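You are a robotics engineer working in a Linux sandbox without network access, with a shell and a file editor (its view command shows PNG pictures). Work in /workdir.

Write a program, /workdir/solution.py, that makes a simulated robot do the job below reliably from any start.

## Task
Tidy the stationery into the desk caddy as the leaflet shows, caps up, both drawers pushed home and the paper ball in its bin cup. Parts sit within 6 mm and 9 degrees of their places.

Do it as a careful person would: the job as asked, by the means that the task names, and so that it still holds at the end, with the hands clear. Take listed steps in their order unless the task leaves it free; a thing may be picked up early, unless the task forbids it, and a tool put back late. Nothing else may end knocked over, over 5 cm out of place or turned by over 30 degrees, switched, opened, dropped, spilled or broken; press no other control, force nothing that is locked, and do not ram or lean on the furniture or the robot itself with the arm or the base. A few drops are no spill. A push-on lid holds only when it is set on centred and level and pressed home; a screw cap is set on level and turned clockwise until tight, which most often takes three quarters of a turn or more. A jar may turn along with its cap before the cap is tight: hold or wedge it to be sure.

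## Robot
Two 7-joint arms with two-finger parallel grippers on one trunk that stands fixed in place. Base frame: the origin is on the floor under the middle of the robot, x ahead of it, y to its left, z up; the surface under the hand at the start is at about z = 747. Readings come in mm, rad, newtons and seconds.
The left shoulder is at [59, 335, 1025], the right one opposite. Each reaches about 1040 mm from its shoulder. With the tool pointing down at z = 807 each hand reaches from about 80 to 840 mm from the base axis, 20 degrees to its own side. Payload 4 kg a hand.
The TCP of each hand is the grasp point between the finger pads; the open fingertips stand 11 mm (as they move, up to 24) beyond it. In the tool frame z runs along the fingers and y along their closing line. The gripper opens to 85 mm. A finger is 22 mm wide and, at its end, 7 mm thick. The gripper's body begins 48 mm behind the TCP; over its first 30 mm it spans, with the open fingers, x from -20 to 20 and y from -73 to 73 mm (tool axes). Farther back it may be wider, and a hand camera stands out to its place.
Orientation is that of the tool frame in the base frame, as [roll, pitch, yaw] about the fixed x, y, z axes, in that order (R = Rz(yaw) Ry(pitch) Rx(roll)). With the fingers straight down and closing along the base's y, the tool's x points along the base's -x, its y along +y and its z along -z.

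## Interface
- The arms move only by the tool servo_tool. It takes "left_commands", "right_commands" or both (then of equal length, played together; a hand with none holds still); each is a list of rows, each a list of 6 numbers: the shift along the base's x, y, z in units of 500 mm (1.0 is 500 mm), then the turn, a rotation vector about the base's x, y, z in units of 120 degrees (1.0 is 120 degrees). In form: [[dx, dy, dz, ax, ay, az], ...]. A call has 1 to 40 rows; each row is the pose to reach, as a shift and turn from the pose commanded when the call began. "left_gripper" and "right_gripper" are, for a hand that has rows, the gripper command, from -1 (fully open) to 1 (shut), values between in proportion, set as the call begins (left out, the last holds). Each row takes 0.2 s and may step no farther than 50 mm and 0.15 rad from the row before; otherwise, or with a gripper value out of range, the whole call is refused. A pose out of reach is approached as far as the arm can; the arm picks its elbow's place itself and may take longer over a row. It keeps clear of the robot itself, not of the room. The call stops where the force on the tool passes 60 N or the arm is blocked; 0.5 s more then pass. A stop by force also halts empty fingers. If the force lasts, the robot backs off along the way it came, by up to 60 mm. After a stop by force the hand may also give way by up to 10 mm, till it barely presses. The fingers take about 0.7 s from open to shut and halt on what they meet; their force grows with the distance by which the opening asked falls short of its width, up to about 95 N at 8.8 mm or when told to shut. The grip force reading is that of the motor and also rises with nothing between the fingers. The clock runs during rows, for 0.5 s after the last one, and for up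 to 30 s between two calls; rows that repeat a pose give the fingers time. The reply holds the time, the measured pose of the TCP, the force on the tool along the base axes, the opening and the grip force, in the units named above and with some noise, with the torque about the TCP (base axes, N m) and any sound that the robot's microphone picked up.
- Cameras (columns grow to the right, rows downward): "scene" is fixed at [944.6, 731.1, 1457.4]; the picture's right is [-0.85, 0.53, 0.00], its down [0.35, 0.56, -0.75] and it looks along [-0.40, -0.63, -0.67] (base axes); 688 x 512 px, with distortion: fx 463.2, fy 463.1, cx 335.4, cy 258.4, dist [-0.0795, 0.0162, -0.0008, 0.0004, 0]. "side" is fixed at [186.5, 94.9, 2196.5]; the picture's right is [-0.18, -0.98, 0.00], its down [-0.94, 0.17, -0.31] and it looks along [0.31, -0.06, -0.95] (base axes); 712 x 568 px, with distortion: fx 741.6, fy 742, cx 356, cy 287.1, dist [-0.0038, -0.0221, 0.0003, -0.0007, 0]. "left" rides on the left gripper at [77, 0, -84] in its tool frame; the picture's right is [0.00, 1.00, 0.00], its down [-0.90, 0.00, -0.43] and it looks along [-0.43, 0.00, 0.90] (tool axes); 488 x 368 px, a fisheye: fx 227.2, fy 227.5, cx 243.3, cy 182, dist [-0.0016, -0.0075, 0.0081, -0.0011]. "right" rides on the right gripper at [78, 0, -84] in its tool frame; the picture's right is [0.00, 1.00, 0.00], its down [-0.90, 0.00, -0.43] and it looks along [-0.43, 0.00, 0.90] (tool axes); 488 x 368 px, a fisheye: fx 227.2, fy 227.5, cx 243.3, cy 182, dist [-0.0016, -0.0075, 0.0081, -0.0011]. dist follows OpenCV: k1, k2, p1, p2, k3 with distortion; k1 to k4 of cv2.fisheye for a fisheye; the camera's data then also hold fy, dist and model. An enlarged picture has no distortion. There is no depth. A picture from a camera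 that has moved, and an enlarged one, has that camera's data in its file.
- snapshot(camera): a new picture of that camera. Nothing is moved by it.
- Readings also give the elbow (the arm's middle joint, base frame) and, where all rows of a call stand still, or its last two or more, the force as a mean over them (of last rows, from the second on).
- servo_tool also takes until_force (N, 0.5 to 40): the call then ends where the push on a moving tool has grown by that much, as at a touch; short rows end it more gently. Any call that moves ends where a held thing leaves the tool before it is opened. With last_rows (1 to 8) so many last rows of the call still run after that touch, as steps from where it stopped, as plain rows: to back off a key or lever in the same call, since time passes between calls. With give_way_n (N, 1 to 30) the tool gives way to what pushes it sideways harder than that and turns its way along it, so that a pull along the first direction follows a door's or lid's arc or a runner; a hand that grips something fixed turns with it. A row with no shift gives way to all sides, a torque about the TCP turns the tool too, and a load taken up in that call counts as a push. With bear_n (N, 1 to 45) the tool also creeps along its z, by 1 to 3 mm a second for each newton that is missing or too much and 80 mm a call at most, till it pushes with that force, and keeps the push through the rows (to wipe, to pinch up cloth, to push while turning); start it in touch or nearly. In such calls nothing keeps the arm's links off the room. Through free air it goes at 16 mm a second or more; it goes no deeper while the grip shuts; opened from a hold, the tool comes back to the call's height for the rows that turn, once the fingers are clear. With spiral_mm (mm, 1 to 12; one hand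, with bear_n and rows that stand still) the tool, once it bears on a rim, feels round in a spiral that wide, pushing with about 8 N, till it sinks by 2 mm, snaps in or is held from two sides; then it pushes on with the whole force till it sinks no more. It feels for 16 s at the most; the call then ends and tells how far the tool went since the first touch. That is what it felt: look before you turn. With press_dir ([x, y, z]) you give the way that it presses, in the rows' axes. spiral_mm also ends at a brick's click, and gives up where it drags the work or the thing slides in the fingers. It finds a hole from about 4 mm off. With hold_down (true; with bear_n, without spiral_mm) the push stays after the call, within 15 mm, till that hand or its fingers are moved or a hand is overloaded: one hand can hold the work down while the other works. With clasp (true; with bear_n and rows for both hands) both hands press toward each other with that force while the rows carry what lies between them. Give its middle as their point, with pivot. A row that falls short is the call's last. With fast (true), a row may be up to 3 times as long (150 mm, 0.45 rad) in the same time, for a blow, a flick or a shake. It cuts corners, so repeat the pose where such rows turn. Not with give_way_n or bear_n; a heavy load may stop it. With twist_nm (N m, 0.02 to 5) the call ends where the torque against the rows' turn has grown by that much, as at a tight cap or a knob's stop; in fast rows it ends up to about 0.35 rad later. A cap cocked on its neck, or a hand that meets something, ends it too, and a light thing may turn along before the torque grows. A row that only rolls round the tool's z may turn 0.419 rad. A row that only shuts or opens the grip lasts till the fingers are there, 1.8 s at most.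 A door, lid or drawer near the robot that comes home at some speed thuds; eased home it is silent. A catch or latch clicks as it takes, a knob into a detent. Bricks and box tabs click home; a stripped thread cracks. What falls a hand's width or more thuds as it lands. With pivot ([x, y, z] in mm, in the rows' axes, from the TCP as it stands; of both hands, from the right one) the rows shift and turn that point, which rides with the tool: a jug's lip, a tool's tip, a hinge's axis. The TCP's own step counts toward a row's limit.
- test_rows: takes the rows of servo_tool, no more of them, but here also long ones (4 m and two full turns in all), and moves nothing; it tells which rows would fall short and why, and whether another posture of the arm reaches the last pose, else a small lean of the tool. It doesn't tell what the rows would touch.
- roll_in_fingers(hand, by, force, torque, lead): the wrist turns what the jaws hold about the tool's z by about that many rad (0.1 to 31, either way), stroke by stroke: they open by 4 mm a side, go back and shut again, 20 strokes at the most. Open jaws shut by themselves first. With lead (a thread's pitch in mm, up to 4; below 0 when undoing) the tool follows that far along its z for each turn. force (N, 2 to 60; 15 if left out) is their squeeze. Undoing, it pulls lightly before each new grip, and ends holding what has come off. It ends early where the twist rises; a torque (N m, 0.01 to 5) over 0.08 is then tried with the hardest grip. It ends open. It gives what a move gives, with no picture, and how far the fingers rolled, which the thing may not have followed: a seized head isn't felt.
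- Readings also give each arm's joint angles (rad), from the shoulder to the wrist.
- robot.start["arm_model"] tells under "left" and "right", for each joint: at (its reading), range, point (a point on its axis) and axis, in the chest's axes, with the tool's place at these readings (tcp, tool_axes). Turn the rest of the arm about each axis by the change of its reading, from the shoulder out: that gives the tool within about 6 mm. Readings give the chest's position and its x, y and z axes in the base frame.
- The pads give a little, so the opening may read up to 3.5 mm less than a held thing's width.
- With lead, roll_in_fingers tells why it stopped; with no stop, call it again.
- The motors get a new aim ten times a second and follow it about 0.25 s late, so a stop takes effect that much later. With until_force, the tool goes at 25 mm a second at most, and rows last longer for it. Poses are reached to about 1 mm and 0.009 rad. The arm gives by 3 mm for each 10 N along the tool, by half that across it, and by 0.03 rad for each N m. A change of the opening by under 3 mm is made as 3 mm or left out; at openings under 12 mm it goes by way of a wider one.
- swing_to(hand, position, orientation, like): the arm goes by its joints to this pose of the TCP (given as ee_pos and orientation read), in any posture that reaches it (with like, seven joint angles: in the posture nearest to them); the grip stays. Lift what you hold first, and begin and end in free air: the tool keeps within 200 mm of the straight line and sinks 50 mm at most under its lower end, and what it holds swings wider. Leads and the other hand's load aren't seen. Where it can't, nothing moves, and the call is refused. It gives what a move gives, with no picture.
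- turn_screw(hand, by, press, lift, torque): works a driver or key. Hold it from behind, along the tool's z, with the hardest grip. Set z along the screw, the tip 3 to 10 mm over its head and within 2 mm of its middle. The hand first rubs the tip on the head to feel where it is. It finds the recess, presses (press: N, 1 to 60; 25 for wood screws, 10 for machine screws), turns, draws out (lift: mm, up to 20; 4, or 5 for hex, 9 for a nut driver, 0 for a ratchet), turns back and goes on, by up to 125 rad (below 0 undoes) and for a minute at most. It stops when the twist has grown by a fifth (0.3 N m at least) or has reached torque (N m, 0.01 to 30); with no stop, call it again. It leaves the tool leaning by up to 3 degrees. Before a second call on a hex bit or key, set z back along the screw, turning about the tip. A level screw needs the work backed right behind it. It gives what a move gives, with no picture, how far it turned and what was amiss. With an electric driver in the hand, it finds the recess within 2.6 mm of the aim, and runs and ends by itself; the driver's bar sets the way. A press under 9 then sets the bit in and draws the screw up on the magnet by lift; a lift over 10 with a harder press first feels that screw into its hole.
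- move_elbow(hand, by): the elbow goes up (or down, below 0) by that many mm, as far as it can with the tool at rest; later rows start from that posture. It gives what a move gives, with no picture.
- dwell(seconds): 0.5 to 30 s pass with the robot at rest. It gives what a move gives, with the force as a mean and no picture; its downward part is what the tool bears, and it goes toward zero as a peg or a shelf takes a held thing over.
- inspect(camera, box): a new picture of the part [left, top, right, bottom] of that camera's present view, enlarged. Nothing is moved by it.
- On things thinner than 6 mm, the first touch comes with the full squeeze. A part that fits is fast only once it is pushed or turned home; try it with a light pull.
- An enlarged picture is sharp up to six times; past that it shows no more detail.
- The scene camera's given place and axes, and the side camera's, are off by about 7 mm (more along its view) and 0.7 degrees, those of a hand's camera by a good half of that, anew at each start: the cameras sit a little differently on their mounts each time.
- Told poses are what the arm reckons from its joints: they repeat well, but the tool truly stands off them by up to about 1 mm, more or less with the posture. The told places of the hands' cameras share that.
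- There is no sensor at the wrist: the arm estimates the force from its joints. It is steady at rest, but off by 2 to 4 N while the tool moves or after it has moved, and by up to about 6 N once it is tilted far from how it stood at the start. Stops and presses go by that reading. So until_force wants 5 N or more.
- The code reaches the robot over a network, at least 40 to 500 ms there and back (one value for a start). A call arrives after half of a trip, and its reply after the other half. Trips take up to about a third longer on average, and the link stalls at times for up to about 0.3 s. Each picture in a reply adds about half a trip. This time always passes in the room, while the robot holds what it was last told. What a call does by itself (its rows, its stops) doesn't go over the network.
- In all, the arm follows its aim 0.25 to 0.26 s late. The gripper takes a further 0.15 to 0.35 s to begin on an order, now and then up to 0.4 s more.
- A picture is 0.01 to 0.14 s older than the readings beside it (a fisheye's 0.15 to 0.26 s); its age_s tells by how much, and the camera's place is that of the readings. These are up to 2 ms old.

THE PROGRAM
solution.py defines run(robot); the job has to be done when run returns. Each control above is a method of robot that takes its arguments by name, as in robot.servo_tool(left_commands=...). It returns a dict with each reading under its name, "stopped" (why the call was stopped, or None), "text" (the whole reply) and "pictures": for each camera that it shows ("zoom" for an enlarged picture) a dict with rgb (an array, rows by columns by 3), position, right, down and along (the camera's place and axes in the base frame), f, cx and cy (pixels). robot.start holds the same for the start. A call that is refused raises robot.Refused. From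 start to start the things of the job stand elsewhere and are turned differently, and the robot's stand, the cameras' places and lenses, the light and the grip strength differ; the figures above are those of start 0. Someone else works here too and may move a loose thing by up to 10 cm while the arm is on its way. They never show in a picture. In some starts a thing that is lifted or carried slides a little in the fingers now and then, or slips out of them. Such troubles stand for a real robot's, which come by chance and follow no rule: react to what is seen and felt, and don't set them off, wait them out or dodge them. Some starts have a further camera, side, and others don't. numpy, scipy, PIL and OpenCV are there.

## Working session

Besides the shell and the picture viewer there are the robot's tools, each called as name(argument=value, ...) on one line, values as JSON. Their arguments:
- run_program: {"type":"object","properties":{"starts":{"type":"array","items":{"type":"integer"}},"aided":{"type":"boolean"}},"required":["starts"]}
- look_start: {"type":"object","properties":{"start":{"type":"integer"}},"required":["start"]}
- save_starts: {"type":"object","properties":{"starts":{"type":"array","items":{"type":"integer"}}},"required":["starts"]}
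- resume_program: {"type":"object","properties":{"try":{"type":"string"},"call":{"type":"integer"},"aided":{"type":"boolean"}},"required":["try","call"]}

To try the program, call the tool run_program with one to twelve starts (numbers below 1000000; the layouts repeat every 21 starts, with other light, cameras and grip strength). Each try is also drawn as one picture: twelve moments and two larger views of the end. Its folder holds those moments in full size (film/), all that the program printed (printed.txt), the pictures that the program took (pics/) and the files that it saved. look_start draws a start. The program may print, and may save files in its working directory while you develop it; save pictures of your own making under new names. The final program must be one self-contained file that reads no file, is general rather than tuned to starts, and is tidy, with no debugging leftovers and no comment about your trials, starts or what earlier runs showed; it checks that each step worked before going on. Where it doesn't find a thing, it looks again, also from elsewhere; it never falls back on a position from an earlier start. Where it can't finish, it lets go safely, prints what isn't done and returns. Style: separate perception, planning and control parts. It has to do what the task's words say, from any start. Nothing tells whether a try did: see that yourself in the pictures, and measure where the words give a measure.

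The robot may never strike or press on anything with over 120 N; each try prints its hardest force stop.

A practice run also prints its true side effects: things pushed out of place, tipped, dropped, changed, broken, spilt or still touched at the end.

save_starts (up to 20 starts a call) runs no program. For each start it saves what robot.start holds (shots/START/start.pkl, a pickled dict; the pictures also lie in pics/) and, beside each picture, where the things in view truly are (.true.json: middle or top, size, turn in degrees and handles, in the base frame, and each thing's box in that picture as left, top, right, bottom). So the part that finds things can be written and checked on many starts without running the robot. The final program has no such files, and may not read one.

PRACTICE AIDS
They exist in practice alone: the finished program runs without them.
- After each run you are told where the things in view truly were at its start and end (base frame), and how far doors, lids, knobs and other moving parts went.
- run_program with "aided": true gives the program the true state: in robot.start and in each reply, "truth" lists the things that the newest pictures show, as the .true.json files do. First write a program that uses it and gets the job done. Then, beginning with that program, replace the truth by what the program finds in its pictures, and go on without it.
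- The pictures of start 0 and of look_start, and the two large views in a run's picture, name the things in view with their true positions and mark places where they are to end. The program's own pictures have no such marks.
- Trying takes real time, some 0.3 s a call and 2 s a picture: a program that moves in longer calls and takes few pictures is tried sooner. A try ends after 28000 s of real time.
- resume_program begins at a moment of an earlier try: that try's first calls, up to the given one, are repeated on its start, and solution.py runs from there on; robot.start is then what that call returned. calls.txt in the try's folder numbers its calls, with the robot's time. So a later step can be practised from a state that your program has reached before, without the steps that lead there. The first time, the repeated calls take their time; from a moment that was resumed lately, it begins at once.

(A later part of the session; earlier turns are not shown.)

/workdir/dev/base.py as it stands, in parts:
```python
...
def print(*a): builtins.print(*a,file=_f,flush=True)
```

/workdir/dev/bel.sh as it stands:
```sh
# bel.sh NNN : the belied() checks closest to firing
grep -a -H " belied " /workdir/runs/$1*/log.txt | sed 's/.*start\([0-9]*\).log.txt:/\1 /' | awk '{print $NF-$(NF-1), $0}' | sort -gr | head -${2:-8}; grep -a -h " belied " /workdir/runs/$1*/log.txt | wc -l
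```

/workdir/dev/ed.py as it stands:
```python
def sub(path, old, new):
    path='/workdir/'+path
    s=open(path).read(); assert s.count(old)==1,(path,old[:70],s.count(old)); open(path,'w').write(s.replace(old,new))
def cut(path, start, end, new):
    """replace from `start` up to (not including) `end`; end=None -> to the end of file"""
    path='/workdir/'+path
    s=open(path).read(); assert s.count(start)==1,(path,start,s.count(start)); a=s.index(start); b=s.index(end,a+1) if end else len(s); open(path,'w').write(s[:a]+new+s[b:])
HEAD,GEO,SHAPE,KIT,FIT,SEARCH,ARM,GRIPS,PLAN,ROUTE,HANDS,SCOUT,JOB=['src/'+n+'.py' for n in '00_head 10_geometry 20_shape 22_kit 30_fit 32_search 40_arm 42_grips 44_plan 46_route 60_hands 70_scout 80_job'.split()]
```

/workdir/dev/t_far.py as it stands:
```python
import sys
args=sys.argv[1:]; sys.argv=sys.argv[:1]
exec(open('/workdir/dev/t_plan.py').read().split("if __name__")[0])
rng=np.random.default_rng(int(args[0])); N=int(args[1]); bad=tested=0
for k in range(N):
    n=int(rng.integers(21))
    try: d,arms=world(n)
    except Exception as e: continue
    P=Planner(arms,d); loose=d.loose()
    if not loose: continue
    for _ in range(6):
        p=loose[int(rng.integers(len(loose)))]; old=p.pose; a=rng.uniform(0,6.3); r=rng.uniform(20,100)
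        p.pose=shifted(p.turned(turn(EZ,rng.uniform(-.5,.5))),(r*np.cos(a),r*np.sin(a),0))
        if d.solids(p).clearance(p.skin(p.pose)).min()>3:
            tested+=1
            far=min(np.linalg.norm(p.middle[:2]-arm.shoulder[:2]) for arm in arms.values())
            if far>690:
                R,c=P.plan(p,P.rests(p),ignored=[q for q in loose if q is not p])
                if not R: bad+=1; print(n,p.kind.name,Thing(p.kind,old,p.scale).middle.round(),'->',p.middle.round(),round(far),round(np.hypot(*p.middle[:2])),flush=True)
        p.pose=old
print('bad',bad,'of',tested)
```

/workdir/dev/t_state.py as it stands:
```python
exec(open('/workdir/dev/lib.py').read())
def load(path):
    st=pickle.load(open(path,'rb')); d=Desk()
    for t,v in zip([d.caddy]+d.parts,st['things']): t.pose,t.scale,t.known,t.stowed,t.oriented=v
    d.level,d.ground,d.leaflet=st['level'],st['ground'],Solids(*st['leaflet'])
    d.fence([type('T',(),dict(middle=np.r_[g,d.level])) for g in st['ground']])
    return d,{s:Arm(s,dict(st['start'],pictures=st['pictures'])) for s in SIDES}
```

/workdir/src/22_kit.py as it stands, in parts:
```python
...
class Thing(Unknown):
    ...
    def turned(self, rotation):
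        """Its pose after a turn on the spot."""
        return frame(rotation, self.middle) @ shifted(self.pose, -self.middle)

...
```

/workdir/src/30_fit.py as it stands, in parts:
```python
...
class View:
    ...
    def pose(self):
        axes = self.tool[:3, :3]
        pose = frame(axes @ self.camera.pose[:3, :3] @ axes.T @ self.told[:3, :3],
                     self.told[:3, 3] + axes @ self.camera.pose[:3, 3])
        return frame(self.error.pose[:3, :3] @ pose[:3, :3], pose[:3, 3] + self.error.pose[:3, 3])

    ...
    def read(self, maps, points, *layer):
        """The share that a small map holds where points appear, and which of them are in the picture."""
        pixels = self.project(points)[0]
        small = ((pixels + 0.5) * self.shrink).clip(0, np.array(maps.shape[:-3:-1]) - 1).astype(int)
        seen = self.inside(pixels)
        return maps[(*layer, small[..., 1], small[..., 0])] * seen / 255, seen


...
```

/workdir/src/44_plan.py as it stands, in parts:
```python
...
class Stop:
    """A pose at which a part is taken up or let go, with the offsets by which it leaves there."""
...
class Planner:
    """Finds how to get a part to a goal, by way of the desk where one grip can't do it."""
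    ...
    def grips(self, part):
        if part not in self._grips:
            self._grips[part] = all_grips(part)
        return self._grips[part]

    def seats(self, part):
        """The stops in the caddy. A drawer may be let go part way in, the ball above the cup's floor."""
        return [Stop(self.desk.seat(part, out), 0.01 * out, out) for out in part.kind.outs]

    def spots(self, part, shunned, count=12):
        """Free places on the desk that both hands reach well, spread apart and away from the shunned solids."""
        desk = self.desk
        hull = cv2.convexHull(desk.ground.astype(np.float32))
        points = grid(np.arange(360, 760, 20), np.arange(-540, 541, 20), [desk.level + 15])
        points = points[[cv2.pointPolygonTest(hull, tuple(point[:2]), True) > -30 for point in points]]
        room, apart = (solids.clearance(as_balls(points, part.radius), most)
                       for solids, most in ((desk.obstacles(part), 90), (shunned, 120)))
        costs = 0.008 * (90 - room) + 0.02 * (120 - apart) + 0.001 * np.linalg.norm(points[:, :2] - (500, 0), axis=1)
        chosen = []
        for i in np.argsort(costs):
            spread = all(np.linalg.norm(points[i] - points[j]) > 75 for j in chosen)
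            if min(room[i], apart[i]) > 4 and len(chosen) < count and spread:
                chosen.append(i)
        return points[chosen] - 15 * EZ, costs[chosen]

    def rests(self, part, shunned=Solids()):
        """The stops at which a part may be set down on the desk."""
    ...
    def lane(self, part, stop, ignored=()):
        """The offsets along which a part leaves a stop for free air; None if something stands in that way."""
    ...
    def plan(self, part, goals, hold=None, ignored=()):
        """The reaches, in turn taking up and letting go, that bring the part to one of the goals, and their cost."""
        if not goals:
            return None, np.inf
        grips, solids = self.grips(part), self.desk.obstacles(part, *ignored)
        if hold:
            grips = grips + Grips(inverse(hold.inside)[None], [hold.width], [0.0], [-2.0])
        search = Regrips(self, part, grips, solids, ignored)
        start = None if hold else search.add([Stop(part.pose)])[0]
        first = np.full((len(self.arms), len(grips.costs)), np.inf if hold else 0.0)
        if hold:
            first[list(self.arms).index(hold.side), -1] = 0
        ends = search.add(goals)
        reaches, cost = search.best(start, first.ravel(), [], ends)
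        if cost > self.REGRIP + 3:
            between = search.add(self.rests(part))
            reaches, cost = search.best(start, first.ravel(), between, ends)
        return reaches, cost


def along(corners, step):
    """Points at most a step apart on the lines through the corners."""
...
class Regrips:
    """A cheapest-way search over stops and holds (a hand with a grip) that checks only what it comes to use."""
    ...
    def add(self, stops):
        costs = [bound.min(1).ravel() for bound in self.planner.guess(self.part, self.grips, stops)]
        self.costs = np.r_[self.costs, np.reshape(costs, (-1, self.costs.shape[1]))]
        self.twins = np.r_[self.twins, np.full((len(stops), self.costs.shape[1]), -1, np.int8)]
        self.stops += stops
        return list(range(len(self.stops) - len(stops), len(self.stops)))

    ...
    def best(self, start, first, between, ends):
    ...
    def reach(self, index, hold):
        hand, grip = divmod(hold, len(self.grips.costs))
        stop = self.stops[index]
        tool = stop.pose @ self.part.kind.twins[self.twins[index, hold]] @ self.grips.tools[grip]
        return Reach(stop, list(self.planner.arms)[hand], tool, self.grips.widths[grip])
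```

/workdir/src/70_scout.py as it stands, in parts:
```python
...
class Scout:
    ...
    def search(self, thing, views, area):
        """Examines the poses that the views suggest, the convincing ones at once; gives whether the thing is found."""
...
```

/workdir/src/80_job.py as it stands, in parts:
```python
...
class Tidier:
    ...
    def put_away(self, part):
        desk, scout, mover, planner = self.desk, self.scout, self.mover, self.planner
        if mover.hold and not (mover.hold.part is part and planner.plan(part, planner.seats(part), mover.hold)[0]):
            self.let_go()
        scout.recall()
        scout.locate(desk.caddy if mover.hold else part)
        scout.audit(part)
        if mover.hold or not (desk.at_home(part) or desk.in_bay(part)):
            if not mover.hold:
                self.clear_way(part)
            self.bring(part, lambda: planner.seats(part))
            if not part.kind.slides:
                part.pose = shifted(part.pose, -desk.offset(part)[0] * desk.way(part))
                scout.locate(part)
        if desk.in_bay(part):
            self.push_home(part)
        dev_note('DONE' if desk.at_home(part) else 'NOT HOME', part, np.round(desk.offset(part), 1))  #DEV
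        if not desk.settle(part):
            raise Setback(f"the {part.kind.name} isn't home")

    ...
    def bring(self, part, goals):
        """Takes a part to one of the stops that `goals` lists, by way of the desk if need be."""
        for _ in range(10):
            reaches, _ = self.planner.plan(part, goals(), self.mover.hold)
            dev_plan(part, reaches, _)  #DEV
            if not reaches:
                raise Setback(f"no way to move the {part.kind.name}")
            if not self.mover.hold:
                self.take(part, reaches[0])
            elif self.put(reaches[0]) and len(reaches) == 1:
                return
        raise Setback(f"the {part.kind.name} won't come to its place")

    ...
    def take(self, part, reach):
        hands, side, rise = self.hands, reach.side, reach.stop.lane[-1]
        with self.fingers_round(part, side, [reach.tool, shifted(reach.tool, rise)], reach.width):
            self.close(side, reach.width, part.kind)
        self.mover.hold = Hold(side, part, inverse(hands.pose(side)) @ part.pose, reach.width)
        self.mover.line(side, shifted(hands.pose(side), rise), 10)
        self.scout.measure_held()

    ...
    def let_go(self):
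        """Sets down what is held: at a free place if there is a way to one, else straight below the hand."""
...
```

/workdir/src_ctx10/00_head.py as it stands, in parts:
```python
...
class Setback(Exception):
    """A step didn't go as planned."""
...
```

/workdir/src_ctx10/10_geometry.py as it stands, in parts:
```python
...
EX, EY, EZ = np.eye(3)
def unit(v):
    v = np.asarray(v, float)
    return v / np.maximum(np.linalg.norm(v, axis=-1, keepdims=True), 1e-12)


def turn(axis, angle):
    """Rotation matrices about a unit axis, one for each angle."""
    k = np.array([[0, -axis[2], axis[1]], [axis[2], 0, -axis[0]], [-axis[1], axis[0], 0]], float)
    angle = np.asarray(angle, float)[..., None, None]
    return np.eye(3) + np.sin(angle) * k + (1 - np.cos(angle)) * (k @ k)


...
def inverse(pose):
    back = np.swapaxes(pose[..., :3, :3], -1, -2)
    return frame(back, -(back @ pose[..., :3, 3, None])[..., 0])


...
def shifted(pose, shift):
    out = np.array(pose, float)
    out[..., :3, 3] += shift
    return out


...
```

```bash
cd /workdir; cat > /tmp/e.py <<'E'
exec(open('/workdir/dev/ed.py').read())
sub(PLAN,'''        search = Regrips(self, part, grips, solids, ignored)
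        start = None if hold else search.add([Stop(part.pose)])[0]
        first = np.full((len(self.arms), len(grips.costs)), np.inf if hold else 0.0)
        if hold:
            first[list(self.arms).index(hold.side), -1] = 0
        ends = search.add(goals)
        reaches, cost = search.best(start, first.ravel(), [], ends)
        if cost > self.REGRIP + 3:
            between = search.add(self.rests(part))
            reaches, cost = search.best(start, first.ravel(), between, ends)
        return reaches, cost
''','''        search = Regrips(self, part, grips, solids, ignored)
        first = np.full((len(self.arms), len(grips.costs)), np.inf if hold else 0.0)
        if hold:
            first[list(self.arms).index(hold.side), -1] = 0
        ends, between = search.add(goals), []
        for start in [None] if hold else search.add(self.pickups(part)):
            reaches, cost = search.best(start, first.ravel(), [], ends)
            if cost > self.REGRIP + 3:
                between = between or search.add(self.rests(part))
                reaches, cost = search.best(start, first.ravel(), between, ends)
            if reaches:
                break
        return reaches, cost
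''')
sub(PLAN,'''    def spots(self, part, shunned, count=12):''','''    def pickups(self, part):
        """The stops at which a part is taken up: as it lies or, failing that at arm's length, tipped a little."""
        outward = min(((part.middle - arm.shoulder) * (1, 1, 0) for arm in self.arms.values()), key=np.linalg.norm)
        tips = (0, 5, 10) if np.linalg.norm(outward) > 690 else (0,)
        return [Stop(part.turned(turn(unit(np.cross(outward, EZ)), np.radians(tip)))) for tip in tips]

    def spots(self, part, shunned, count=12):''')
sub(JOB,'''        hands, side, rise = self.hands, reach.side, reach.stop.lane[-1]
''','''        hands, side, rise = self.hands, reach.side, reach.stop.lane[-1]
        tipping = inverse(part.pose) @ reach.stop.pose
''')
sub(JOB,'''inverse(hands.pose(side)) @ part.pose, reach.width)''','''inverse(hands.pose(side)) @ part.pose @ tipping, reach.width)''')
sub(JOB,'''        raise Setback(f"the {part.kind.name} won't come to its place")''','''        part.oriented = False
        raise Setback(f"the {part.kind.name} won't come to its place")''')
sub(JOB,'''        if mover.hold and not (mover.hold.part is part and planner.plan(part, planner.seats(part), mover.hold)[0]):
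            self.let_go()
''','''        in_hand = mover.hold and mover.hold.part is part and part.oriented
        if not (in_hand and planner.plan(part, planner.seats(part), mover.hold)[0]):
            self.let_go()
''')
E
python3 /tmp/e.py; cat > /tmp/a.py <<'E'
exec(open('/workdir/dev/t_state.py').read())
d,arms=load('/workdir/runs/045_start134/state0583.pkl'); P=Planner(arms,d)
p=[q for q in d.parts if q.kind.name=='punch'][0]
base=p.pose.copy()
for s in (-30,-20,-10,0,5):
    p.pose=shifted(base,(-s,0,0)); t=time.time(); R,c=P.plan(p,P.seats(p)); print(s,c, R and [(r.side,np.degrees(np.arccos(-r.tool[2,2])).round(),np.degrees(np.arccos(r.stop.pose[2,2])).round()) for r in R],time.time()-t)
E
OMP_NUM_THREADS=1 python3 /tmp/a.py; for s in 1 2; do OMP_NUM_THREADS=1 timeout 500 python3 dev/t_far.py $s 40 > /tmp/far$s.txt 2>&1 & done; wait; cat /tmp/far[12].txt; cat dev/build.py
```

```text
-30 inf None 0.4661681652069092
-20 3.806028127670288 [('left', np.float64(17.0), np.float64(10.0)), ('left', np.float64(75.0), np.float64(90.0))] 0.2669796943664551
-10 3.242384433746338 [('left', np.float64(5.0), np.float64(5.0)), ('left', np.float64(90.0), np.float64(90.0))] 0.21880102157592773
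0 2.2596399784088135 [('left', np.float64(5.0), np.float64(5.0)), ('left', np.float64(90.0), np.float64(90.0))] 0.24489450454711914
5 6.185297966003418 [('left', np.float64(15.0), np.float64(0.0)), ('left', np.float64(15.0), np.float64(0.0)), ('left', np.float64(45.0), np.float64(0.0)), ('left', np.float64(45.0), np.float64(90.0))] 0.4249405860900879
17 punch [848. 262. 765.] -> [867. 317. 765.] 807 923
bad 1 of 193
17 punch [848. 262. 765.] -> [844. 227. 765.] 791 874
bad 1 of 197
"""build.py final | build.py [key=python-value ...]"""
import sys,glob,re
src='\n\n'.join(open(p).read() for p in sorted(glob.glob('/workdir/src/*.py')))
if sys.argv[1:]==['final']:
    src=''.join(l.replace('#FINAL ','') for l in src.splitlines(True) if '#DEV' not in l)
else:
    cfg={k:v for k,v in (a.split('=',1) for a in sys.argv[1:])}
    extra=open(cfg.pop('extra')).read() if 'extra' in cfg else ''
    if 'only' in cfg: cfg['only']=cfg['only'].split(',')
    src+='\n\nCONFIG = '+repr(cfg)+'\n'+open('/workdir/dev/hooks.py').read()+extra
compile(src,'solution.py','exec'); open('/workdir/solution.py','w').write(src); print(len(src.splitlines()),'lines')
```

```bash
cd /workdir; python3 dev/build.py only=punch state=/workdir/keep/045_start134/state0583.pkl; sed -n 580,586p runs/045_start134/calls.txt | cut -c1-150
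```

```text
3073 lines
580 1155.7 s swing_to
581 1158.9 s swing_to
582 1160.3 s dwell
583 1160.8 s inspect
584 1165.7 s swing_to
585 1167.1 s dwell
586 1167.5 s inspect
```

resume_program(try="045_start134", call=583, aided=true)

```text
start 134: the program ran to its end; ended at 1326 s after 92 calls; force stops 0; side effects: none; picture: runs/046_start134/film.png
truly, at the start (base frame, mm): desk caddy middle [651.0, 31.0, 795.0], turned 17.0 degrees; pocket punch middle [744.0, 348.0, 763.0], turned 93.0 degrees; pocket stapler middle [676.0, 241.0, 760.0], turned 109.0 degrees; memo block middle [465.0, -140.0, 783.0], turned 132.0 degrees; paste stick middle [680.0, -119.0, 794.0], turned -22.0 degrees; correction fluid middle [788.0, 179.0, 782.0], turned -76.0 degrees; board marker middle [591.0, -207.0, 754.0], turned -89.0 degrees; board marker middle [617.0, -298.0, 754.0], turned 96.0 degrees; sticky tape middle [680.0, 476.0, 753.0], turned 134.0 degrees; staple box middle [482.0, 378.0, 755.0], turned 38.0 degrees; clip drawer middle [567.0, 226.0, 762.0], turned -156.0 degrees; clip drawer middle [810.0, -156.0, 762.0], turned -64.0 degrees; paper ball middle [585.0, -133.0, 761.0], turned -77.0 degrees
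truly, at the end (base frame, mm): desk caddy middle [679.0, 71.0, 795.0], turned 19.0 degrees; pocket punch middle [566.0, 84.0, 802.0], turned -114.0 degrees; pocket stapler middle [676.0, 241.0, 760.0], turned 109.0 degrees; memo block middle [465.0, -140.0, 783.0], turned 132.0 degrees; paste stick middle [560.0, 419.0, 794.0], turned -31.0 degrees; correction fluid middle [788.0, 179.0, 782.0], turned -76.0 degrees; board marker middle [591.0, -207.0, 754.0], turned -89.0 degrees; board marker middle [617.0, -298.0, 754.0], turned 96.0 degrees; sticky tape middle [617.0, 27.0, 798.0], turned 112.0 degrees; staple box middle [673.0, 46.0, 800.0], turned 18.0 degrees; clip drawer middle [567.0, 226.0, 762.0], turned -156.0 degrees; clip drawer middle [810.0, -156.0, 762.0], turned -64.0 degrees; paper ball middle [585.0, -133.0, 761.0], turned -77.0 degrees
truly, parts that move: end desk cable flap turns from 0 (shut) to 95 (open) degrees: -0 at the start, -0 to -0 on the way, -0 at the end
```

```bash
cd /workdir; grep -av " swing\|glance" runs/046_start134/log.txt | cut -c1-190 | head -30; sh dev/bel.sh 045 14; grep -a "DONE\|NOT SEEN" runs/045*/log.txt | cut -c1-170 | sed 's/runs.045_//'
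```

```text
 583      0 CHECKPOINT punch rt 693 cpu 1
 590   1173 examine punch True [(0.74)] 0 | err [-0.27  0.62  0.78] dyaw -0 tilt 0
 590   1173 belied  punch 0.72 0.45 
 594   1173 plan punch 2.2 l5/w58@[790. 303. 777.] > l90/w58@[562.  96. 849.]out0 rt 706
 595   1180    line  l 1 [0. 0. 0.] [722.9 370.8 906. ] F [-0.5, 0.7, 0.0] w 67.5 0.1 67.5 
 599   1190    line  l 14 [  5.39  -0.12 -54.75] [790.6 302.5 777. ] F [0.2, 0.9, 1.2] w 68.0 0.1  
 600   1192    line  l 1 [0. 0. 0.] [790.8 302.5 778. ] F [0.2, 0.9, 1.8] w 59.2 28.4 54.5 
 601   1193 squeeze  punch 1.7 3 28.2 
 602   1195    line  l 5 [-0.15  0.12 45.83] [790.8 302.3 823.7] F [1.1, 0.7, -2.2] w 58.0 21.3  
 604   1196 held punch 0.67 [ 0.11 -0.25 -2.5  -1.22  1.65 -0.26] False | err [0.18 0.33 0.75] dyaw -0 tilt 3
 604   1196 plan punch 0.8 l89/w58@[561.  98. 849.]out0 rt 719
 605   1198    line  l 1 [0.2  0.26 9.82] [791.1 302.8 833.3] F [0.4, 2.2, -2.4] w 58.0 21.1  
 611   1214    line  l 2 [ 0.04  0.11 -9.88] [560.4  98.4 910. ] F [5.2, 0.9, 2.4] w 58.0 21.3  
 620   1228 held punch 0.67 [-0.18 -0.09  0.46  0.04  0.12  0.69] 0.83 | err [ 0.27  0.69 -0.02] dyaw -16 tilt 90
 621   1232    line  l 3 [  0.47   1.08 -11.75] [560.8 100.  898.3] F [6.9, 1.6, 3.2] w 58.0 20.8  
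 626   1233 held punch 0.69 [-0.14 -0.37 -0.11 -0.11  0.04  0.02] 0.83 | err [0.01 0.71 0.15] dyaw 57 tilt 90
 626   1233 miss  3.1 [-0.44  0.26 50.04 -0.23  0.35  0.15] 
 627   1239    line  l 7 [ 0.13 -0.04 -9.99] [560.7  99.9 888.8] F [5.9, 2.8, 3.0] w 58.0 21.5  
 632   1241 held punch 0.71 [-0.    0.31 -0.43  0.16 -0.01 -0.03] 0.83 | err [0.02 0.05 0.23] dyaw 51 tilt 90
 632   1241 miss  -6.8 [-0.46  0.57 40.15  0.13  0.13 -0.12] 
 632   1241 entered  -6.8 
 633   1247    line  l 9 [  0.04  -0.27 -35.89] [561.1  99.1 852.3] F [4.8, 2.1, 4.3] w 58.0 20.6  
 634   1249    line  l 5 [-0.03  0.1  -4.43] [561.2  99.5 848.5] F [4.7, 2.0, 3.6] w 58.0 20.7  
 639   1250 held punch 0.69 [ 0.03 -0.03 -0.13  0.44 -0.16 -0.19] 0.84 | err [ 0.63  0.65 -0.08] dyaw -0 tilt 90
 639   1250 miss  -47.2 [-0.02  0.   -0.28  0.55 -0.07 -0.25] 
 640   1256    line  l 1 [0. 0. 0.] [561.2  99.4 848.6] F [4.4, 1.5, 5.0] w 67.2 0.0 67.5 
 641   1258    line  l 7 [-18.3   51.76   1.37] [543.  151.8 849.4] F [7.0, 0.8, 2.3] w 67.2 0.2  
 644   1260 examine punch True [(0.75)] 90 | err [0.68 1.23 0.3 ] dyaw 130 tilt 90
 644   1260 belied  punch 0.75 0.41 
 644   1260 DONE punch [-0.7  0.6  0.3] | err [0.68 1.23 0.3 ] dyaw 130 tilt 90
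0.39 135  874   1668 belied  stapler 0.32 0.71 
0.36 133  833   1318 belied  stapler 0.41 0.77 
0.31 135  197    421 belied  staple box 0.61 0.92 
0.31 134  974   1886 belied  stapler 0.5 0.81 
0.31 134  192    421 belied  staple box 0.6 0.91 
0.31 132  891   1690 belied  stapler 0.45 0.76 
0.29 132  209    455 belied  staple box 0.56 0.85 
0.24 132  636   1222 belied  paste stick 0.46 0.7 
0.21 134  732   1431 belied  paste stick 0.45 0.66 
0.17 133  213    382 belied  staple box 0.66 0.83 
0.14 135  640   1234 belied  paste stick 0.52 0.66 
0.06 132  735   1401 belied  paste stick 0.72 0.78 
0 135  742   1424 belied  paste stick 0.76 0.76 
0 134  842   1644 belied  paste stick 0.75 0.75 
92
start132/log.txt: 299    616 DONE staple box [0.4 1.3 0.3] | err [-0.68  0.55 -0.1 ] dyaw -180 tilt 0
start132/log.txt: 360    716 DONE tape [-0.2  1.1  0.7] | err [-0.08 -0.34 -0.2 ] dyaw -25 tilt 0
start132/log.txt: 479    941 DONE punch [0.1 0.7 1. ] | err [-0.01  0.65  1.74] dyaw 129 tilt 90
start132/log.txt: 547   1063 DONE memo block [0.2 0.  0.5] | err [-0.78 -0.58  2.06] dyaw 180 tilt 0
start132/log.txt: 735   1401 DONE paste stick [-0.3  0.9  0.6] | err [-0.24 -1.63  0.47] dyaw 119 tilt 0
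start132/log.txt: 798   1507 DONE correction fluid [0.1 0.3 1.4] | err [-0.82 -0.44  0.66] dyaw -117 tilt 0
start132/log.txt: 997   1896 DONE stapler [-0.4  1.3  0.8] | err [-0.03 -0.19 -0.21] dyaw 87 tilt 90
start132/log.txt:1087   2064 DONE orange marker [-0.4  1.8  0.8] | err [ 0.76 -0.61 -0.16] dyaw -142 tilt 0
start133/log.txt: 304    511 DONE staple box [0.2 0.3 0.4] | err [-0.67 -0.33  0.42] dyaw -180 tilt 0
start133/log.txt: 394    627 DONE tape [-0.3  0.7  0.4] | err [-0.91 -0.25  0.12] dyaw 26 tilt 0
start133/log.txt: 525    832 DONE punch [0.2 1.4 2.1] | err [ 0.35 -1.71  1.27] dyaw 93 tilt 90
start133/log.txt: 594    933 DONE memo block [-0.6  0.4  0.3] | err [-0.59  0.18  0.4 ] dyaw -180 tilt 0
start133/log.txt: 720   1140 DONE paste stick [-0.7  0.9  0.6] | err [ 0.3  -0.53  0.14] dyaw 24 tilt 0
start133/log.txt: 781   1220 DONE correction fluid [-0.4  0.9  0.8] | err [ 0.17 -0.63  0.8 ] dyaw 18 tilt 0
start133/log.txt: 954   1512 DONE stapler [0.3 1.3 0.8] | err [-1.3   0.6   0.88] dyaw 44 tilt 90
start133/log.txt:1156   1821 DONE orange marker [-0.3  0.5  0.5] | err [-0.05 -0.7   0.2 ] dyaw -159 tilt 0
start134/log.txt: 278    578 DONE staple box [-0.1  0.2  0.3] | err [-0.43  0.42  0.86] dyaw -180 tilt 0
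start134/log.txt: 336    674 DONE tape [0.1 0.6 0.6] | err [-0.01 -0.29  1.36] dyaw -139 tilt 0
start134/log.txt: 642   1260 DONE memo block [-0.4  0.6  0.8] | err [ 0.42 -0.4   0.99] dyaw -180 tilt 0
start134/log.txt: 842   1644 DONE paste stick [-1.   1.6  0.2] | err [-0.89 -0.42  0.91] dyaw 18 tilt 0
start134/log.txt: 907   1754 DONE correction fluid [0.5 1.1 1.5] | err [0.61 0.45 1.48] dyaw 84 tilt 0
start134/log.txt:1077   2081 DONE stapler [-0.   0.7  0.2] | err [0.15 1.2  1.29] dyaw -164 tilt 90
start134/log.txt:1183   2274 DONE orange marker [-0.7  0.3  0. ] | err [ 1.   -0.05  1.52] dyaw -52 tilt 0
start135/log.txt: 289    582 DONE staple box [-0.2  0.2  0.4] | err [ 0.11 -0.69 -0.42] dyaw 180 tilt 0
start135/log.txt: 346    677 DONE tape [-0.2  0.4  0.7] | err [ 0.23 -0.26 -0.02] dyaw -89 tilt 0
start135/log.txt: 455    874 DONE punch [-0.5  0.9  0.9] | err [0.06 0.6  0.04] dyaw -64 tilt 90
start135/log.txt: 546   1050 DONE memo block [-0.3  0.3  0.2] | err [-0.26  0.22  0.84] dyaw -0 tilt 0
start135/log.txt: 742   1424 DONE paste stick [0.2 0.6 0.7] | err [-0.97 -0.71  0.21] dyaw 92 tilt 0
start135/log.txt: 802   1522 DONE correction fluid [-0.5  1.2  1.9] | err [ 1.1  -0.49 -0.12] dyaw -1 tilt 0
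start135/log.txt: 978   1878 DONE stapler [0.2 0.2 0.5] | err [-0.57 -1.64 -0.56] dyaw -42 tilt 90
```

```bash
cd /workdir; ls runs/045_start132/v07[23]* runs/045_start132/v06[34]*; grep -n "def paste_shape" -A16 src/22_kit.py; grep -n "^def support" -A62 src/30_fit.py
```

```text
runs/045_start132/v0631_held.jpg
runs/045_start132/v0643_examine.jpg
runs/045_start132/v0645_examine.jpg
runs/045_start132/v0646_glance.jpg
runs/045_start132/v0647_glance.jpg
runs/045_start132/v0648_glance.jpg
runs/045_start132/v0649_glance.jpg
runs/045_start132/v0723_held.jpg
runs/045_start132/v0730_held.jpg
runs/045_start132/v0735_examine.jpg
150:def paste_shape():
151-    """Its label, which only the collar tells apart from the cap, lies nearer to the foot."""
152-    shape = Shape()
153-    shape.cylinder(12.35, 0, 94, None, 1.3)
154-    shape.sleeve((0, 0), 12.35, 0, 14, "pink")
155-    shape.sleeve((0, 0), 12.35, 63, 72, "pink collar")
156-    shape.sleeve((0, 0), 12.35, 72, 94, "pink")
157-    shape.disc((0, 0, 94), 7, 1, "pink")
158-    shape.disc((0, 0, 0), 7, -1, "pink")
159-    return shape
160-
161-
162-def fluid_shape():
163-    shape = Shape(2.0)
164-    shape.cylinder(11.5, 0, 41, None, 1.5)
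165-    shape.cylinder(6.9, 46, 71.2, "pale", 0.7)
166-    shape.post((0, 0), 8, 41, 46)
314:def support(thing, views, others, zone=None):
315-    """The share of a thing's edges, or of those in a zone of it, that the views bear out."""
316-    found, sought = sum((match.support(zone) for match, _ in matches([thing], views, others, 1.2)),
317-                        np.array([0.0, 4.0]))
318-    return found / sought
319-
320-
321-def grade(thing, views, others):
322-    """How well the views bear out both the edges and the colours of a thing (0 to 1)."""
323-    points = apply(thing.pose, thing.shape.patches[:, :3] * thing.scale)
324-    normals = thing.shape.patches[:, 3:] @ thing.pose[:3, :3].T
325-    tally = {colour: np.zeros(2) for colour in thing.shape.colours}
326-    for view in views:
327-        seen = np.sum(normals * unit(view.eye - points), 1) > 0.25
328-        seen[seen] = view.shows((points + 0.6 * normals)[seen], others + thing.screen(-0.3))
329-        for colour in tally:
330-            like, _ = view.read(view.likeness(colour), points[seen & (thing.shape.colours == colour)])
331-            tally[colour] += like.sum(), len(like)
332-    like, count = np.array(list(tally.values())).T
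333-    trust = count / (count + 2) / np.where(count < 0.3 * count.max(), 2, 1)
334-    shares = (like / np.maximum(count, 1)) ** [COLOURS[colour].strictness for colour in tally]
335-    colours = np.sum(trust * shares) / max(trust.sum(), 0.3)
336-    edges = support(thing, views, others)
337-    if thing.shape.telltale:
338-        edges *= 0.7 + 0.5 * support(thing, views, others, thing.shape.telltale)
339-    return edges * (0.3 + 0.7 * colours)
340-
341-
342-def fit_mounts(caddy, views, others):
343-    """Fits the caddy and the cameras' mounts to the views, from several heights; gives the poorer views' support."""
344-    doubts = {caddy: doubt(10, (0.3, 0.3, 2), 0.03)} | {view.camera: doubt(3, 0.45) for view in views}
345-
346-    def state():
347-        return [(unknown.pose, unknown.scale) for unknown in doubts]
348-
349-    def restore(values):
350-        for unknown, (pose, scale) in zip(doubts, values):
351-            unknown.pose, unknown.scale = pose, scale
352-
353-    first, ranked = state(), []
354-    for lift in (0, -7, 7, -14, 14):
355-        restore(first)
356-        caddy.pose = shifted(caddy.pose, lift * EZ)
357-        fit([caddy], views, doubts | fresh_errors(views, 2, 0.3), others, (14, 8, 5, 3, 1.5))
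358-        fit([caddy], views, doubts | fresh_errors(views), others, (8, 5, 3, 1.5, 0.8, 0.5))
359-        ranked.append((np.mean(sorted(support(caddy, [view], others) for view in views)[:4]), state()))
360-    score, best = best_first(ranked)[0]
361-    restore(best)
362-    return score
```

View /workdir/runs/045_start132/v0735_examine.jpg

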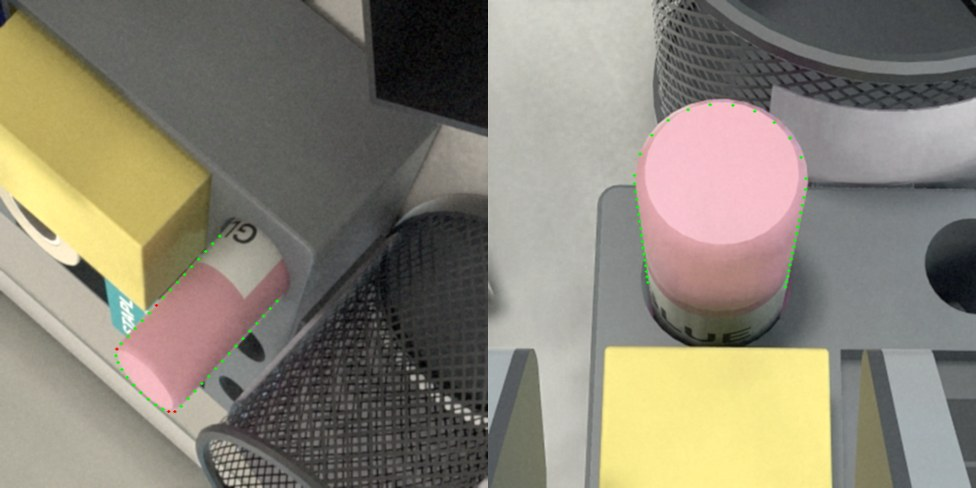

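View /workdir/runs/045_start132/v0643_examine.jpg

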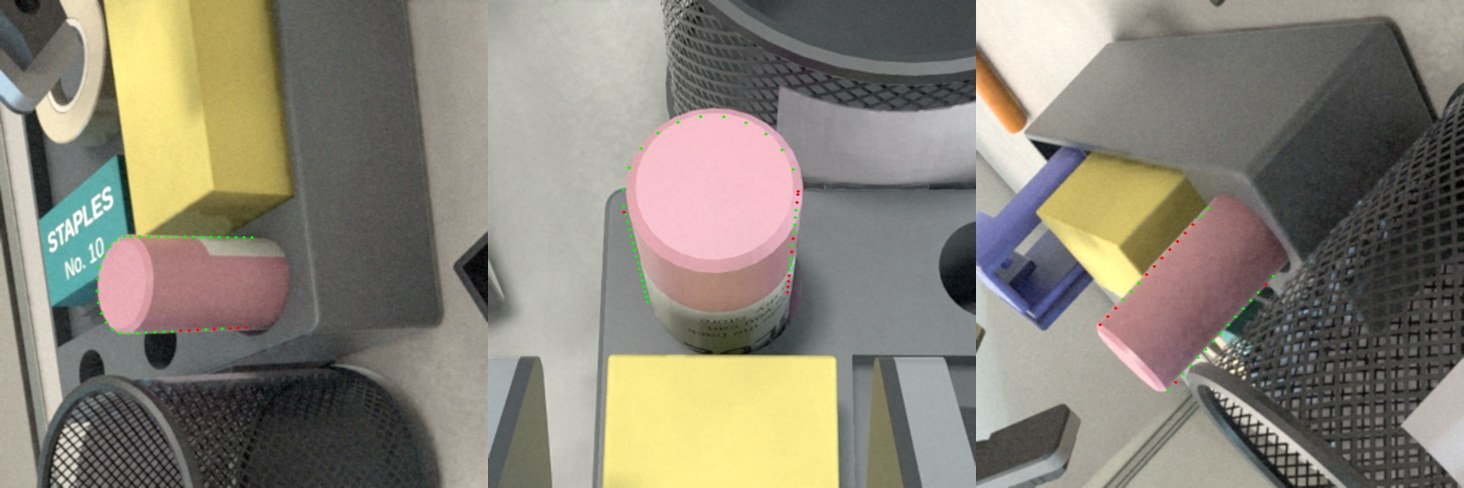

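```bash
cd /workdir; sed -n 1,125p src/30_fit.py; cat dev/t_flip.py; ls flip | sed 's/_[0-9].*//' | sort | uniq -c
```

```text
# ======================================================================================
# Perception
# ======================================================================================

@dataclass
class Colour:
    """Soft limits on how a surface looks against the desk's white."""
    hue: tuple               # degrees; None for any
    saturation: tuple
    brightness: tuple
    busyness: tuple = None   # the share of edges round a pixel
    strictness: int = 1      # the higher, the more a few patches of another colour count against it


COLOURS = {"green": Colour((112, 160), (0.33, 1), (0.15, 9)),
           "teal": Colour((162, 208), (0.35, 1), (0.15, 9)),
           "printed teal": Colour((150, 220), (0.05, 1), (0.15, 9), (0.2, 9)),
           "blank teal": Colour((150, 220), (0.2, 1), (0.15, 9), (-1, 0.2)),
           "blue": Colour((220, 255), (0.33, 1), (0.15, 9)),
           "pink": Colour((-48, 0), (0.22, 0.55), (0.3, 9)),
           "pink collar": Colour((-70, 30), (0.18, 1), (0.1, 9), strictness=3),
           "red": Colour((-22, 15), (0.42, 1), (0.15, 9)),
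           "red hinge": Colour((-25, 20), (0.3, 1), (0.18, 9)),
           "orange": Colour((10, 36), (0.5, 1), (0.3, 9)),
           "yellow": Colour((41, 70), (0.38, 1), (0.25, 9)),
           "beige": Colour((24, 62), (0.13, 0.38), (0.3, 9)),
           "dark": Colour(None, (-1, 0.33), (-1, 0.58)),
           "pale": Colour(None, (-1, 0.16), (0.55, 9)),
           "grey": Colour(None, (-1, 0.18), (0.36, 9)),
           "paper": Colour(None, (-1, 0.2), (0.45, 9)),
           "band": Colour(None, (-1, 0.36), (-1, 0.48)),
           "steel": Colour(None, (-1, 0.27), (0.1, 9))}


def within(values, limits, softness):
    return np.clip(np.minimum(values - limits[0], limits[1] - values) / softness + 0.5, 0, 1)


def told_pose(reading, side):
    return frame(Rotation.from_euler("xyz", reading[side + "_orientation"]).as_matrix(), reading[side + "_ee_pos"])


def camera_pose(picture):
    axes = np.array([picture[axis] for axis in ("right", "down", "along")]).T
    return frame(Rotation.from_matrix(axes).as_matrix(), picture["position"])


class Camera(Unknown):
    """A hand camera: its pose is the error of its mount, in the tool's axes."""

    def __init__(self, side):
        super().__init__()
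        self.side = side
        self.white = np.full(3, 128, np.float32)
        self.error = Unknown()    # of the arm that carries it, in its present posture


class View:
    """An enlarged picture of a hand camera. The mount's error and the arm's correct its told pose."""

    def __init__(self, picture, tool, camera, balls, distance):
        self.image = cv2.GaussianBlur(picture["rgb"].astype(np.float32), (0, 0), 0.7)
        self.size = np.array(self.image.shape[1::-1])
        self.focal, self.centre = picture["f"], np.array([picture["cx"], picture["cy"]])
        self.told = camera_pose(picture)
        self.tool, self.camera, self.balls = tool, camera, balls
        self.error = camera.error
        grey = self.image.mean(-1)
        self.grain = max(0.15, 1.5 * np.median(np.abs(grey[:, 2:] - grey[:, :-2])))
        self.shrink = min(1.0, 1.1 * distance / self.focal)
        self._likeness = {}

    @property
    def pose(self):
        axes = self.tool[:3, :3]
        pose = frame(axes @ self.camera.pose[:3, :3] @ axes.T @ self.told[:3, :3],
                     self.told[:3, 3] + axes @ self.camera.pose[:3, 3])
        return frame(self.error.pose[:3, :3] @ pose[:3, :3], pose[:3, 3] + self.error.pose[:3, 3])

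    @property
    def eye(self):
        return self.pose[:3, 3]

    def project(self, points):
        """Pixels and depths of points (..., 3)."""
        pose = self.pose
        local = (points - pose[:3, 3]) @ pose[:3, :3]
        depth = np.maximum(local[..., 2], 1e-3)
        return self.centre + self.focal * local[..., :2] / depth[..., None], depth

    def rays(self, pixels):
        return unit(np.c_[(pixels - self.centre) / self.focal, np.ones(len(pixels))]) @ self.pose[:3, :3].T

    def inside(self, pixels, border=3):
        u, v = pixels[..., 0], pixels[..., 1]
        return (u > border) & (v > border) & (u < self.size[0] - 1 - border) & (v < self.size[1] - 1 - border)

    def sample(self, pixels):
        """The picture's colours at pixels (n, m, 2)."""
        return cv2.remap(self.image, pixels.astype(np.float32), None, cv2.INTER_LINEAR, borderMode=cv2.BORDER_REPLICATE)

    def shows(self, points, solids):
        """Which points lie in the picture with neither the robot nor one of the solids before them."""
        seen = self.inside(self.project(points)[0])
        seen[seen] = ~balls_hide(self.balls, points[seen], self.eye)
        seen[seen] = ~solids.hides(points[seen], self.eye)
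        return seen

    @cached_property
    def small(self):
        """The picture at about a pixel to the millimetre, with the desk's white as 1."""
        small = cv2.resize(self.image, None, fx=self.shrink, fy=self.shrink, interpolation=cv2.INTER_AREA)
        small /= self.camera.white
        return small / np.clip(np.percentile(small.mean(-1), 75), 0.75, 1.4)

    @cached_property
    def slopes(self):
        """How clearly an edge runs through each small pixel, and the direction of its normal."""
        level = np.log(self.small + 0.15)
        dx, dy = cv2.Sobel(level, -1, 1, 0) / 8, cv2.Sobel(level, -1, 0, 1) / 8
        xx, yy, xy = np.mean(dx * dx, -1), np.mean(dy * dy, -1), np.mean(dx * dy, -1)
        steep = np.sqrt(xx + yy)
        steep -= cv2.blur(cv2.erode(steep, np.ones((7, 7))), (5, 5))
        return np.clip((steep - 1.5 * np.median(steep)) / 0.022, 0, 1), 0.5 * np.arctan2(2 * xy, xx - yy)

exec(open('/workdir/dev/rf.py').read())
def unpack(d):
    v=View.__new__(View); v.__dict__.update(d); v.image=d['image'].astype(np.float32); v.camera=Camera('left'); v.camera.pose,v.camera.white=d['cam']; v.error=Unknown(); v._likeness={}; return v
def case(f):
    c=pickle.load(open(f,'rb')); d=Desk(); d.level=c['level']
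    for t,v in zip([d.caddy]+d.parts,c['things']): t.pose,t.scale,t.known,t.stowed,t.oriented=v
    t=[p for p in d.parts if p.kind.name==c['name']][0]; t.pose,t.scale,t.known=c['pose'],c['scale'],True
    return Scout(None,None,d),t,[unpack(v) for v in c['views']],c
def flips(t):
    P=[frame(turn(a,np.pi),t.middle)@shifted(t.pose,-t.middle) for a in t.pose[:3,:3].T]
    return P[:1] if t.kind.turns==ROUND else P
if __name__=='__main__' and len(sys.argv)>1:
  for pat in sys.argv[1:]:
    M=[]
    for f in sorted(glob.glob(f'/workdir/flip/{pat}*')):
        S,t,V,c=case(f)
        g,t.pose=S.rank(t,[t.pose],V)[0]
        r=[S.rank(t,[p],V)[0][0] for p in flips(t)]
        M.append((g-max(r),g,r,os.path.basename(f),parts_of(t,V,S.others(t))))
    M.sort(key=lambda m:m[0]); print(pat,len(M),'margin pct',np.percentile([m[0] for m in M],[0,10,50,90]).round(2),'grade',np.percentile([m[1] for m in M],[0,10,50,90]).round(2))
    for m in M[:4]: print('   ',round(m[1],2),np.round(m[2],2),*m[3:])
     49 box_desk
      5 box_fell
     43 box_seat
     44 fluid_desk
     43 fluid_seat
     88 marker_desk
     42 marker_seat
     44 punch_desk
      5 punch_fell
     44 punch_seat
     44 stapler_desk
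      4 stapler_fell
     44 stapler_seat
     44 stick_desk
      5 stick_fell
     43 stick_seat
```

```bash
cd /workdir; OMP_NUM_THREADS=1 python3 dev/t_flip.py stick_seat box_seat marker_seat fluid_seat punch_seat stapler_seat; cat dev/mk_flip.py | head -50; grep -n "def parts_of" -A18 dev/rf.py; sed -n 125,150p src/30_fit.py
```

```text
stick_seat 43 margin pct [-0.07 -0.03 -0.    0.01] grade [0.61 0.67 0.77 0.83]
    0.77 [0.83] stick_seat_031_start92_838.pkl sup 0.76 pink 1.00/44 pink collar 0.99/16
    0.76 [0.82] stick_seat_017_start63_651.pkl sup 0.81 pink 0.97/38 pink collar 1.00/11
    0.68 [0.72] stick_seat_026_start77_657.pkl sup 0.72 pink 0.94/44 pink collar 1.00/16
    0.71 [0.75] stick_seat_035_start106_626.pkl sup 0.59 pink 0.84/43 pink collar 1.00/13
box_seat 43 margin pct [-0.01 -0.    0.    0.  ] grade [0.48 0.79 0.84 0.87]
    0.81 [0.56 0.56 0.82] box_seat_017_start79_566.pkl sup 0.66 teal 0.92/64 printed teal 0.92/24 blank teal 0.00/0
    0.86 [0.57 0.57 0.87] box_seat_025_start78_472.pkl sup 0.69 teal 0.91/78 printed teal 0.97/24 blank teal 0.00/0
    0.87 [0.58 0.58 0.87] box_seat_025_start70_332.pkl sup 0.90 teal 0.97/68 printed teal 0.94/24 blank teal 0.00/0
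    0.75 [0.59 0.59 0.75] box_seat_017_start67_374.pkl sup 0.83 teal 0.82/42 printed teal 0.91/12 blank teal 0.00/0
marker_seat 42 margin pct [-0.03  0.01  0.11  0.16] grade [0.47 0.56 0.67 0.73]
    0.5 [0.53] marker_seat_025_start80_1029.pkl sup 0.51 orange 1.00/23 band 0.12/8
    0.59 [0.61] marker_seat_017_start69_873.pkl sup 0.66 orange 1.00/26 band 0.30/10
    0.53 [0.54] marker_seat_031_start90_1002.pkl sup 0.61 orange 0.98/33 band 0.30/10
    0.56 [0.56] marker_seat_037_start115_870.pkl sup 0.61 orange 1.00/30 band 0.67/12
fluid_seat 43 margin pct [0.36 0.51 0.59 0.64] grade [0.48 0.6  0.69 0.75]
    0.48 [0.12] fluid_seat_037_start118_749.pkl sup 0.67 pale 0.50/45
    0.54 [0.12] fluid_seat_036_start111_757.pkl sup 0.69 pale 0.69/60
    0.55 [0.12] fluid_seat_017_start69_699.pkl sup 0.52 pale 0.74/60
    0.63 [0.15] fluid_seat_037_start125_773.pkl sup 0.65 pale 0.78/40
punch_seat 44 margin pct [0.   0.07 0.21 0.32] grade [0.57 0.61 0.67 0.75]
    0.58 [0.2  0.22 0.58] punch_seat_017_start65_597.pkl sup 0.54 blue 0.96/115 steel 0.00/3
    0.63 [0.45 0.33 0.61] punch_seat_035_start105_528.pkl sup 0.66 blue 0.97/52 steel 0.62/8
    0.66 [0.28 0.35 0.61] punch_seat_037_start125_579.pkl sup 0.69 blue 0.94/101 steel 0.00/0
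    0.68 [0.42 0.46 0.63] punch_seat_035_start106_491.pkl sup 0.52 blue 0.99/66 steel 1.00/3
stapler_seat 44 margin pct [0.05 0.13 0.24 0.35] grade [0.58 0.64 0.76 0.82]
    0.7 [0.65 0.52 0.53] stapler_seat_026_start73_813.pkl sup 0.81 red 0.73/32 red hinge 0.00/0 steel 1.00/8
    0.8 [0.72 0.57 0.61] stapler_seat_026_start99_871.pkl sup 0.82 red 0.88/32 red hinge 0.00/0 steel 1.00/8
    0.58 [0.45 0.4  0.45] stapler_seat_025_start70_808.pkl sup 0.79 red 0.56/66 red hinge 0.00/0 steel 0.67/12
    0.59 [0.46 0.27 0.34] stapler_seat_027_start84_1639.pkl sup 0.52 red 0.53/52 red hinge 0.00/0 steel 0.94/16
"""collects views of parts on the desk and in their seats, with the right pose, to test half-turn confusion"""
exec(open('/workdir/dev/rf.py').read())
def two_views(R,call,pos,at):
    k=R.nums.index(R.num(call)); views=[]
    for n in R.nums[k-1:k+1]:
        c=[R.view(n,s,at=at) for s in SIDES]; p=np.array(R.pic(n)['position'])
        dd=[abs(np.linalg.norm(pos[s[0]]-p)-114) for s in SIDES]
        views.append(c[int(np.argmin(dd))] if min(dd)<4 else c)
    if isinstance(views[1],list): return None
    if isinstance(views[0],list): views[0]=views[0][SIDES.index(views[1].camera.side)]
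    return views
def pack(v): return dict(image=v.image.astype(np.float16),focal=v.focal,centre=v.centre,told=v.told,tool=v.tool,balls=v.balls,grain=v.grain,shrink=v.shrink,size=v.size,cam=(v.camera.pose,v.camera.white))
NAMES_=['stapler','punch','marker','paste','fluid']
out=[]
for d in RUNS:
    try:
        R=Run(d)
        if not R.nums or int(os.path.basename(d)[:3]) in (29,30,33,34) or d.endswith('025_start73'): continue
        states=[pickle.load(open(f,'rb')) for f in sorted(glob.glob(d+'/state*'))]
        order=['caddy']+[p.kind.name for p in Desk().parts]
        for call,t,views in examined(R,NAMES_):
            st=([s for s in states if s['calls']<=call] or states[:1])[-1]
            out.append(dict(run=os.path.basename(d),call=call,where='desk',name=t.kind.name,pose=t.pose,scale=R.scale,level=R.level,things=st['things'],views=[pack(v) for v in views]))
        pos={}; last=None
        for l in open(d+'/log.txt',errors='replace'):
            m=re.search(r'swing (\w) \[(.*?)\]',l) or re.search(r'line  (\w) \d+ \[.*?\] \[(.*?)\]',l)
            if m: pos[m[1]]=np.array(m[2].split(),float)
            m=re.match(r' *(\d+) +\d+ DONE (.*?) \[',l)
            if m and any(n in m[2] for n in NAMES_):
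                st=[s for s in states if s['calls']==int(m[1])]
                if not st: continue
                pose=st[0]['things'][order.index(m[2])][0]; t=Thing(KINDS[m[2]],pose,R.scale)
                views=two_views(R,int(m[1]),pos,t.middle)
                if views: out.append(dict(run=os.path.basename(d),call=int(m[1]),where='seat',name=m[2],pose=pose,scale=R.scale,level=R.level,things=st[0]['things'],views=[pack(v) for v in views]))
    except Exception as e: print(d,repr(e))
os.makedirs('/workdir/flip',exist_ok=True)
for i,c in enumerate(out): pickle.dump(c,open(f"/workdir/flip/{c['name'].split()[-1]}_{c['where']}_{c['run']}_{c['call']}.pkl",'wb'))
from collections import Counter; print(Counter((c['name'],c['where']) for c in out))
21:def parts_of(thing,views,others=Solids()):
22-    points=apply(thing.pose,thing.shape.patches[:,:3]*thing.scale); normals=thing.shape.patches[:,3:]@thing.pose[:3,:3].T
23-    tally={c:np.zeros(2) for c in thing.shape.colours}
24-    for view in views:
25-        seen=np.sum(normals*unit(view.eye-points),1)>0.25
26-        seen[seen]=view.shows((points+0.6*normals)[seen],others+thing.screen(-0.3))
27-        for c in tally:
28-            like,_=view.read(view.likeness(c),points[seen&(thing.shape.colours==c)]); tally[c]+=like.sum(),len(like)
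29-    return f'sup {support(thing,views,others):.2f} '+' '.join(f'{c} {t[0]/max(t[1],1):.2f}/{t[1]:.0f}' for c,t in tally.items())

    @cached_property
    def edges(self):
        """For each of eight directions of a normal, how near an edge lies to each small pixel (0 to 255)."""
        clear, normal = self.slopes
        maps = []
        for direction in np.arange(8) * np.pi / 8:
            along = cv2.blur(clear * np.clip(np.cos(2 * (normal - direction)), 0, 1) ** 2, (3, 3))
            spread = cv2.GaussianBlur(cv2.dilate(along, np.ones((3, 3))), (0, 0), 1.6)
            maps.append(np.clip(400 * (spread - 0.5 * cv2.blur(spread, (17, 17))), 0, 255).astype(np.uint8))
        return np.array(maps)

    def tint(self):
        """How much bluer each small pixel is than its surroundings; white paper stands out so from the desk."""
        small = cv2.blur(self.small, (3, 3)) + 0.02
        blue = np.clip(128 + 400 * np.log(small[..., 2] / small[..., :2].mean(-1)), 0, 255).astype(np.uint8)
        return (cv2.dilate(cv2.medianBlur(blue, 9), np.ones((5, 5))) - cv2.medianBlur(blue, 71).astype(float)) / 400

    def busy(self, limits):
        """How well the share of edges round each small pixel keeps within the limits."""
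        return within(cv2.blur(self.slopes[0], (7, 7)), limits, 0.3)

    def likeness(self, name):
        """How like the colour of that name each small pixel is (0 to 255)."""
        if name not in self._likeness:
            hue, saturation, brightness = cv2.split(cv2.cvtColor(self.small, cv2.COLOR_RGB2HSV))
```

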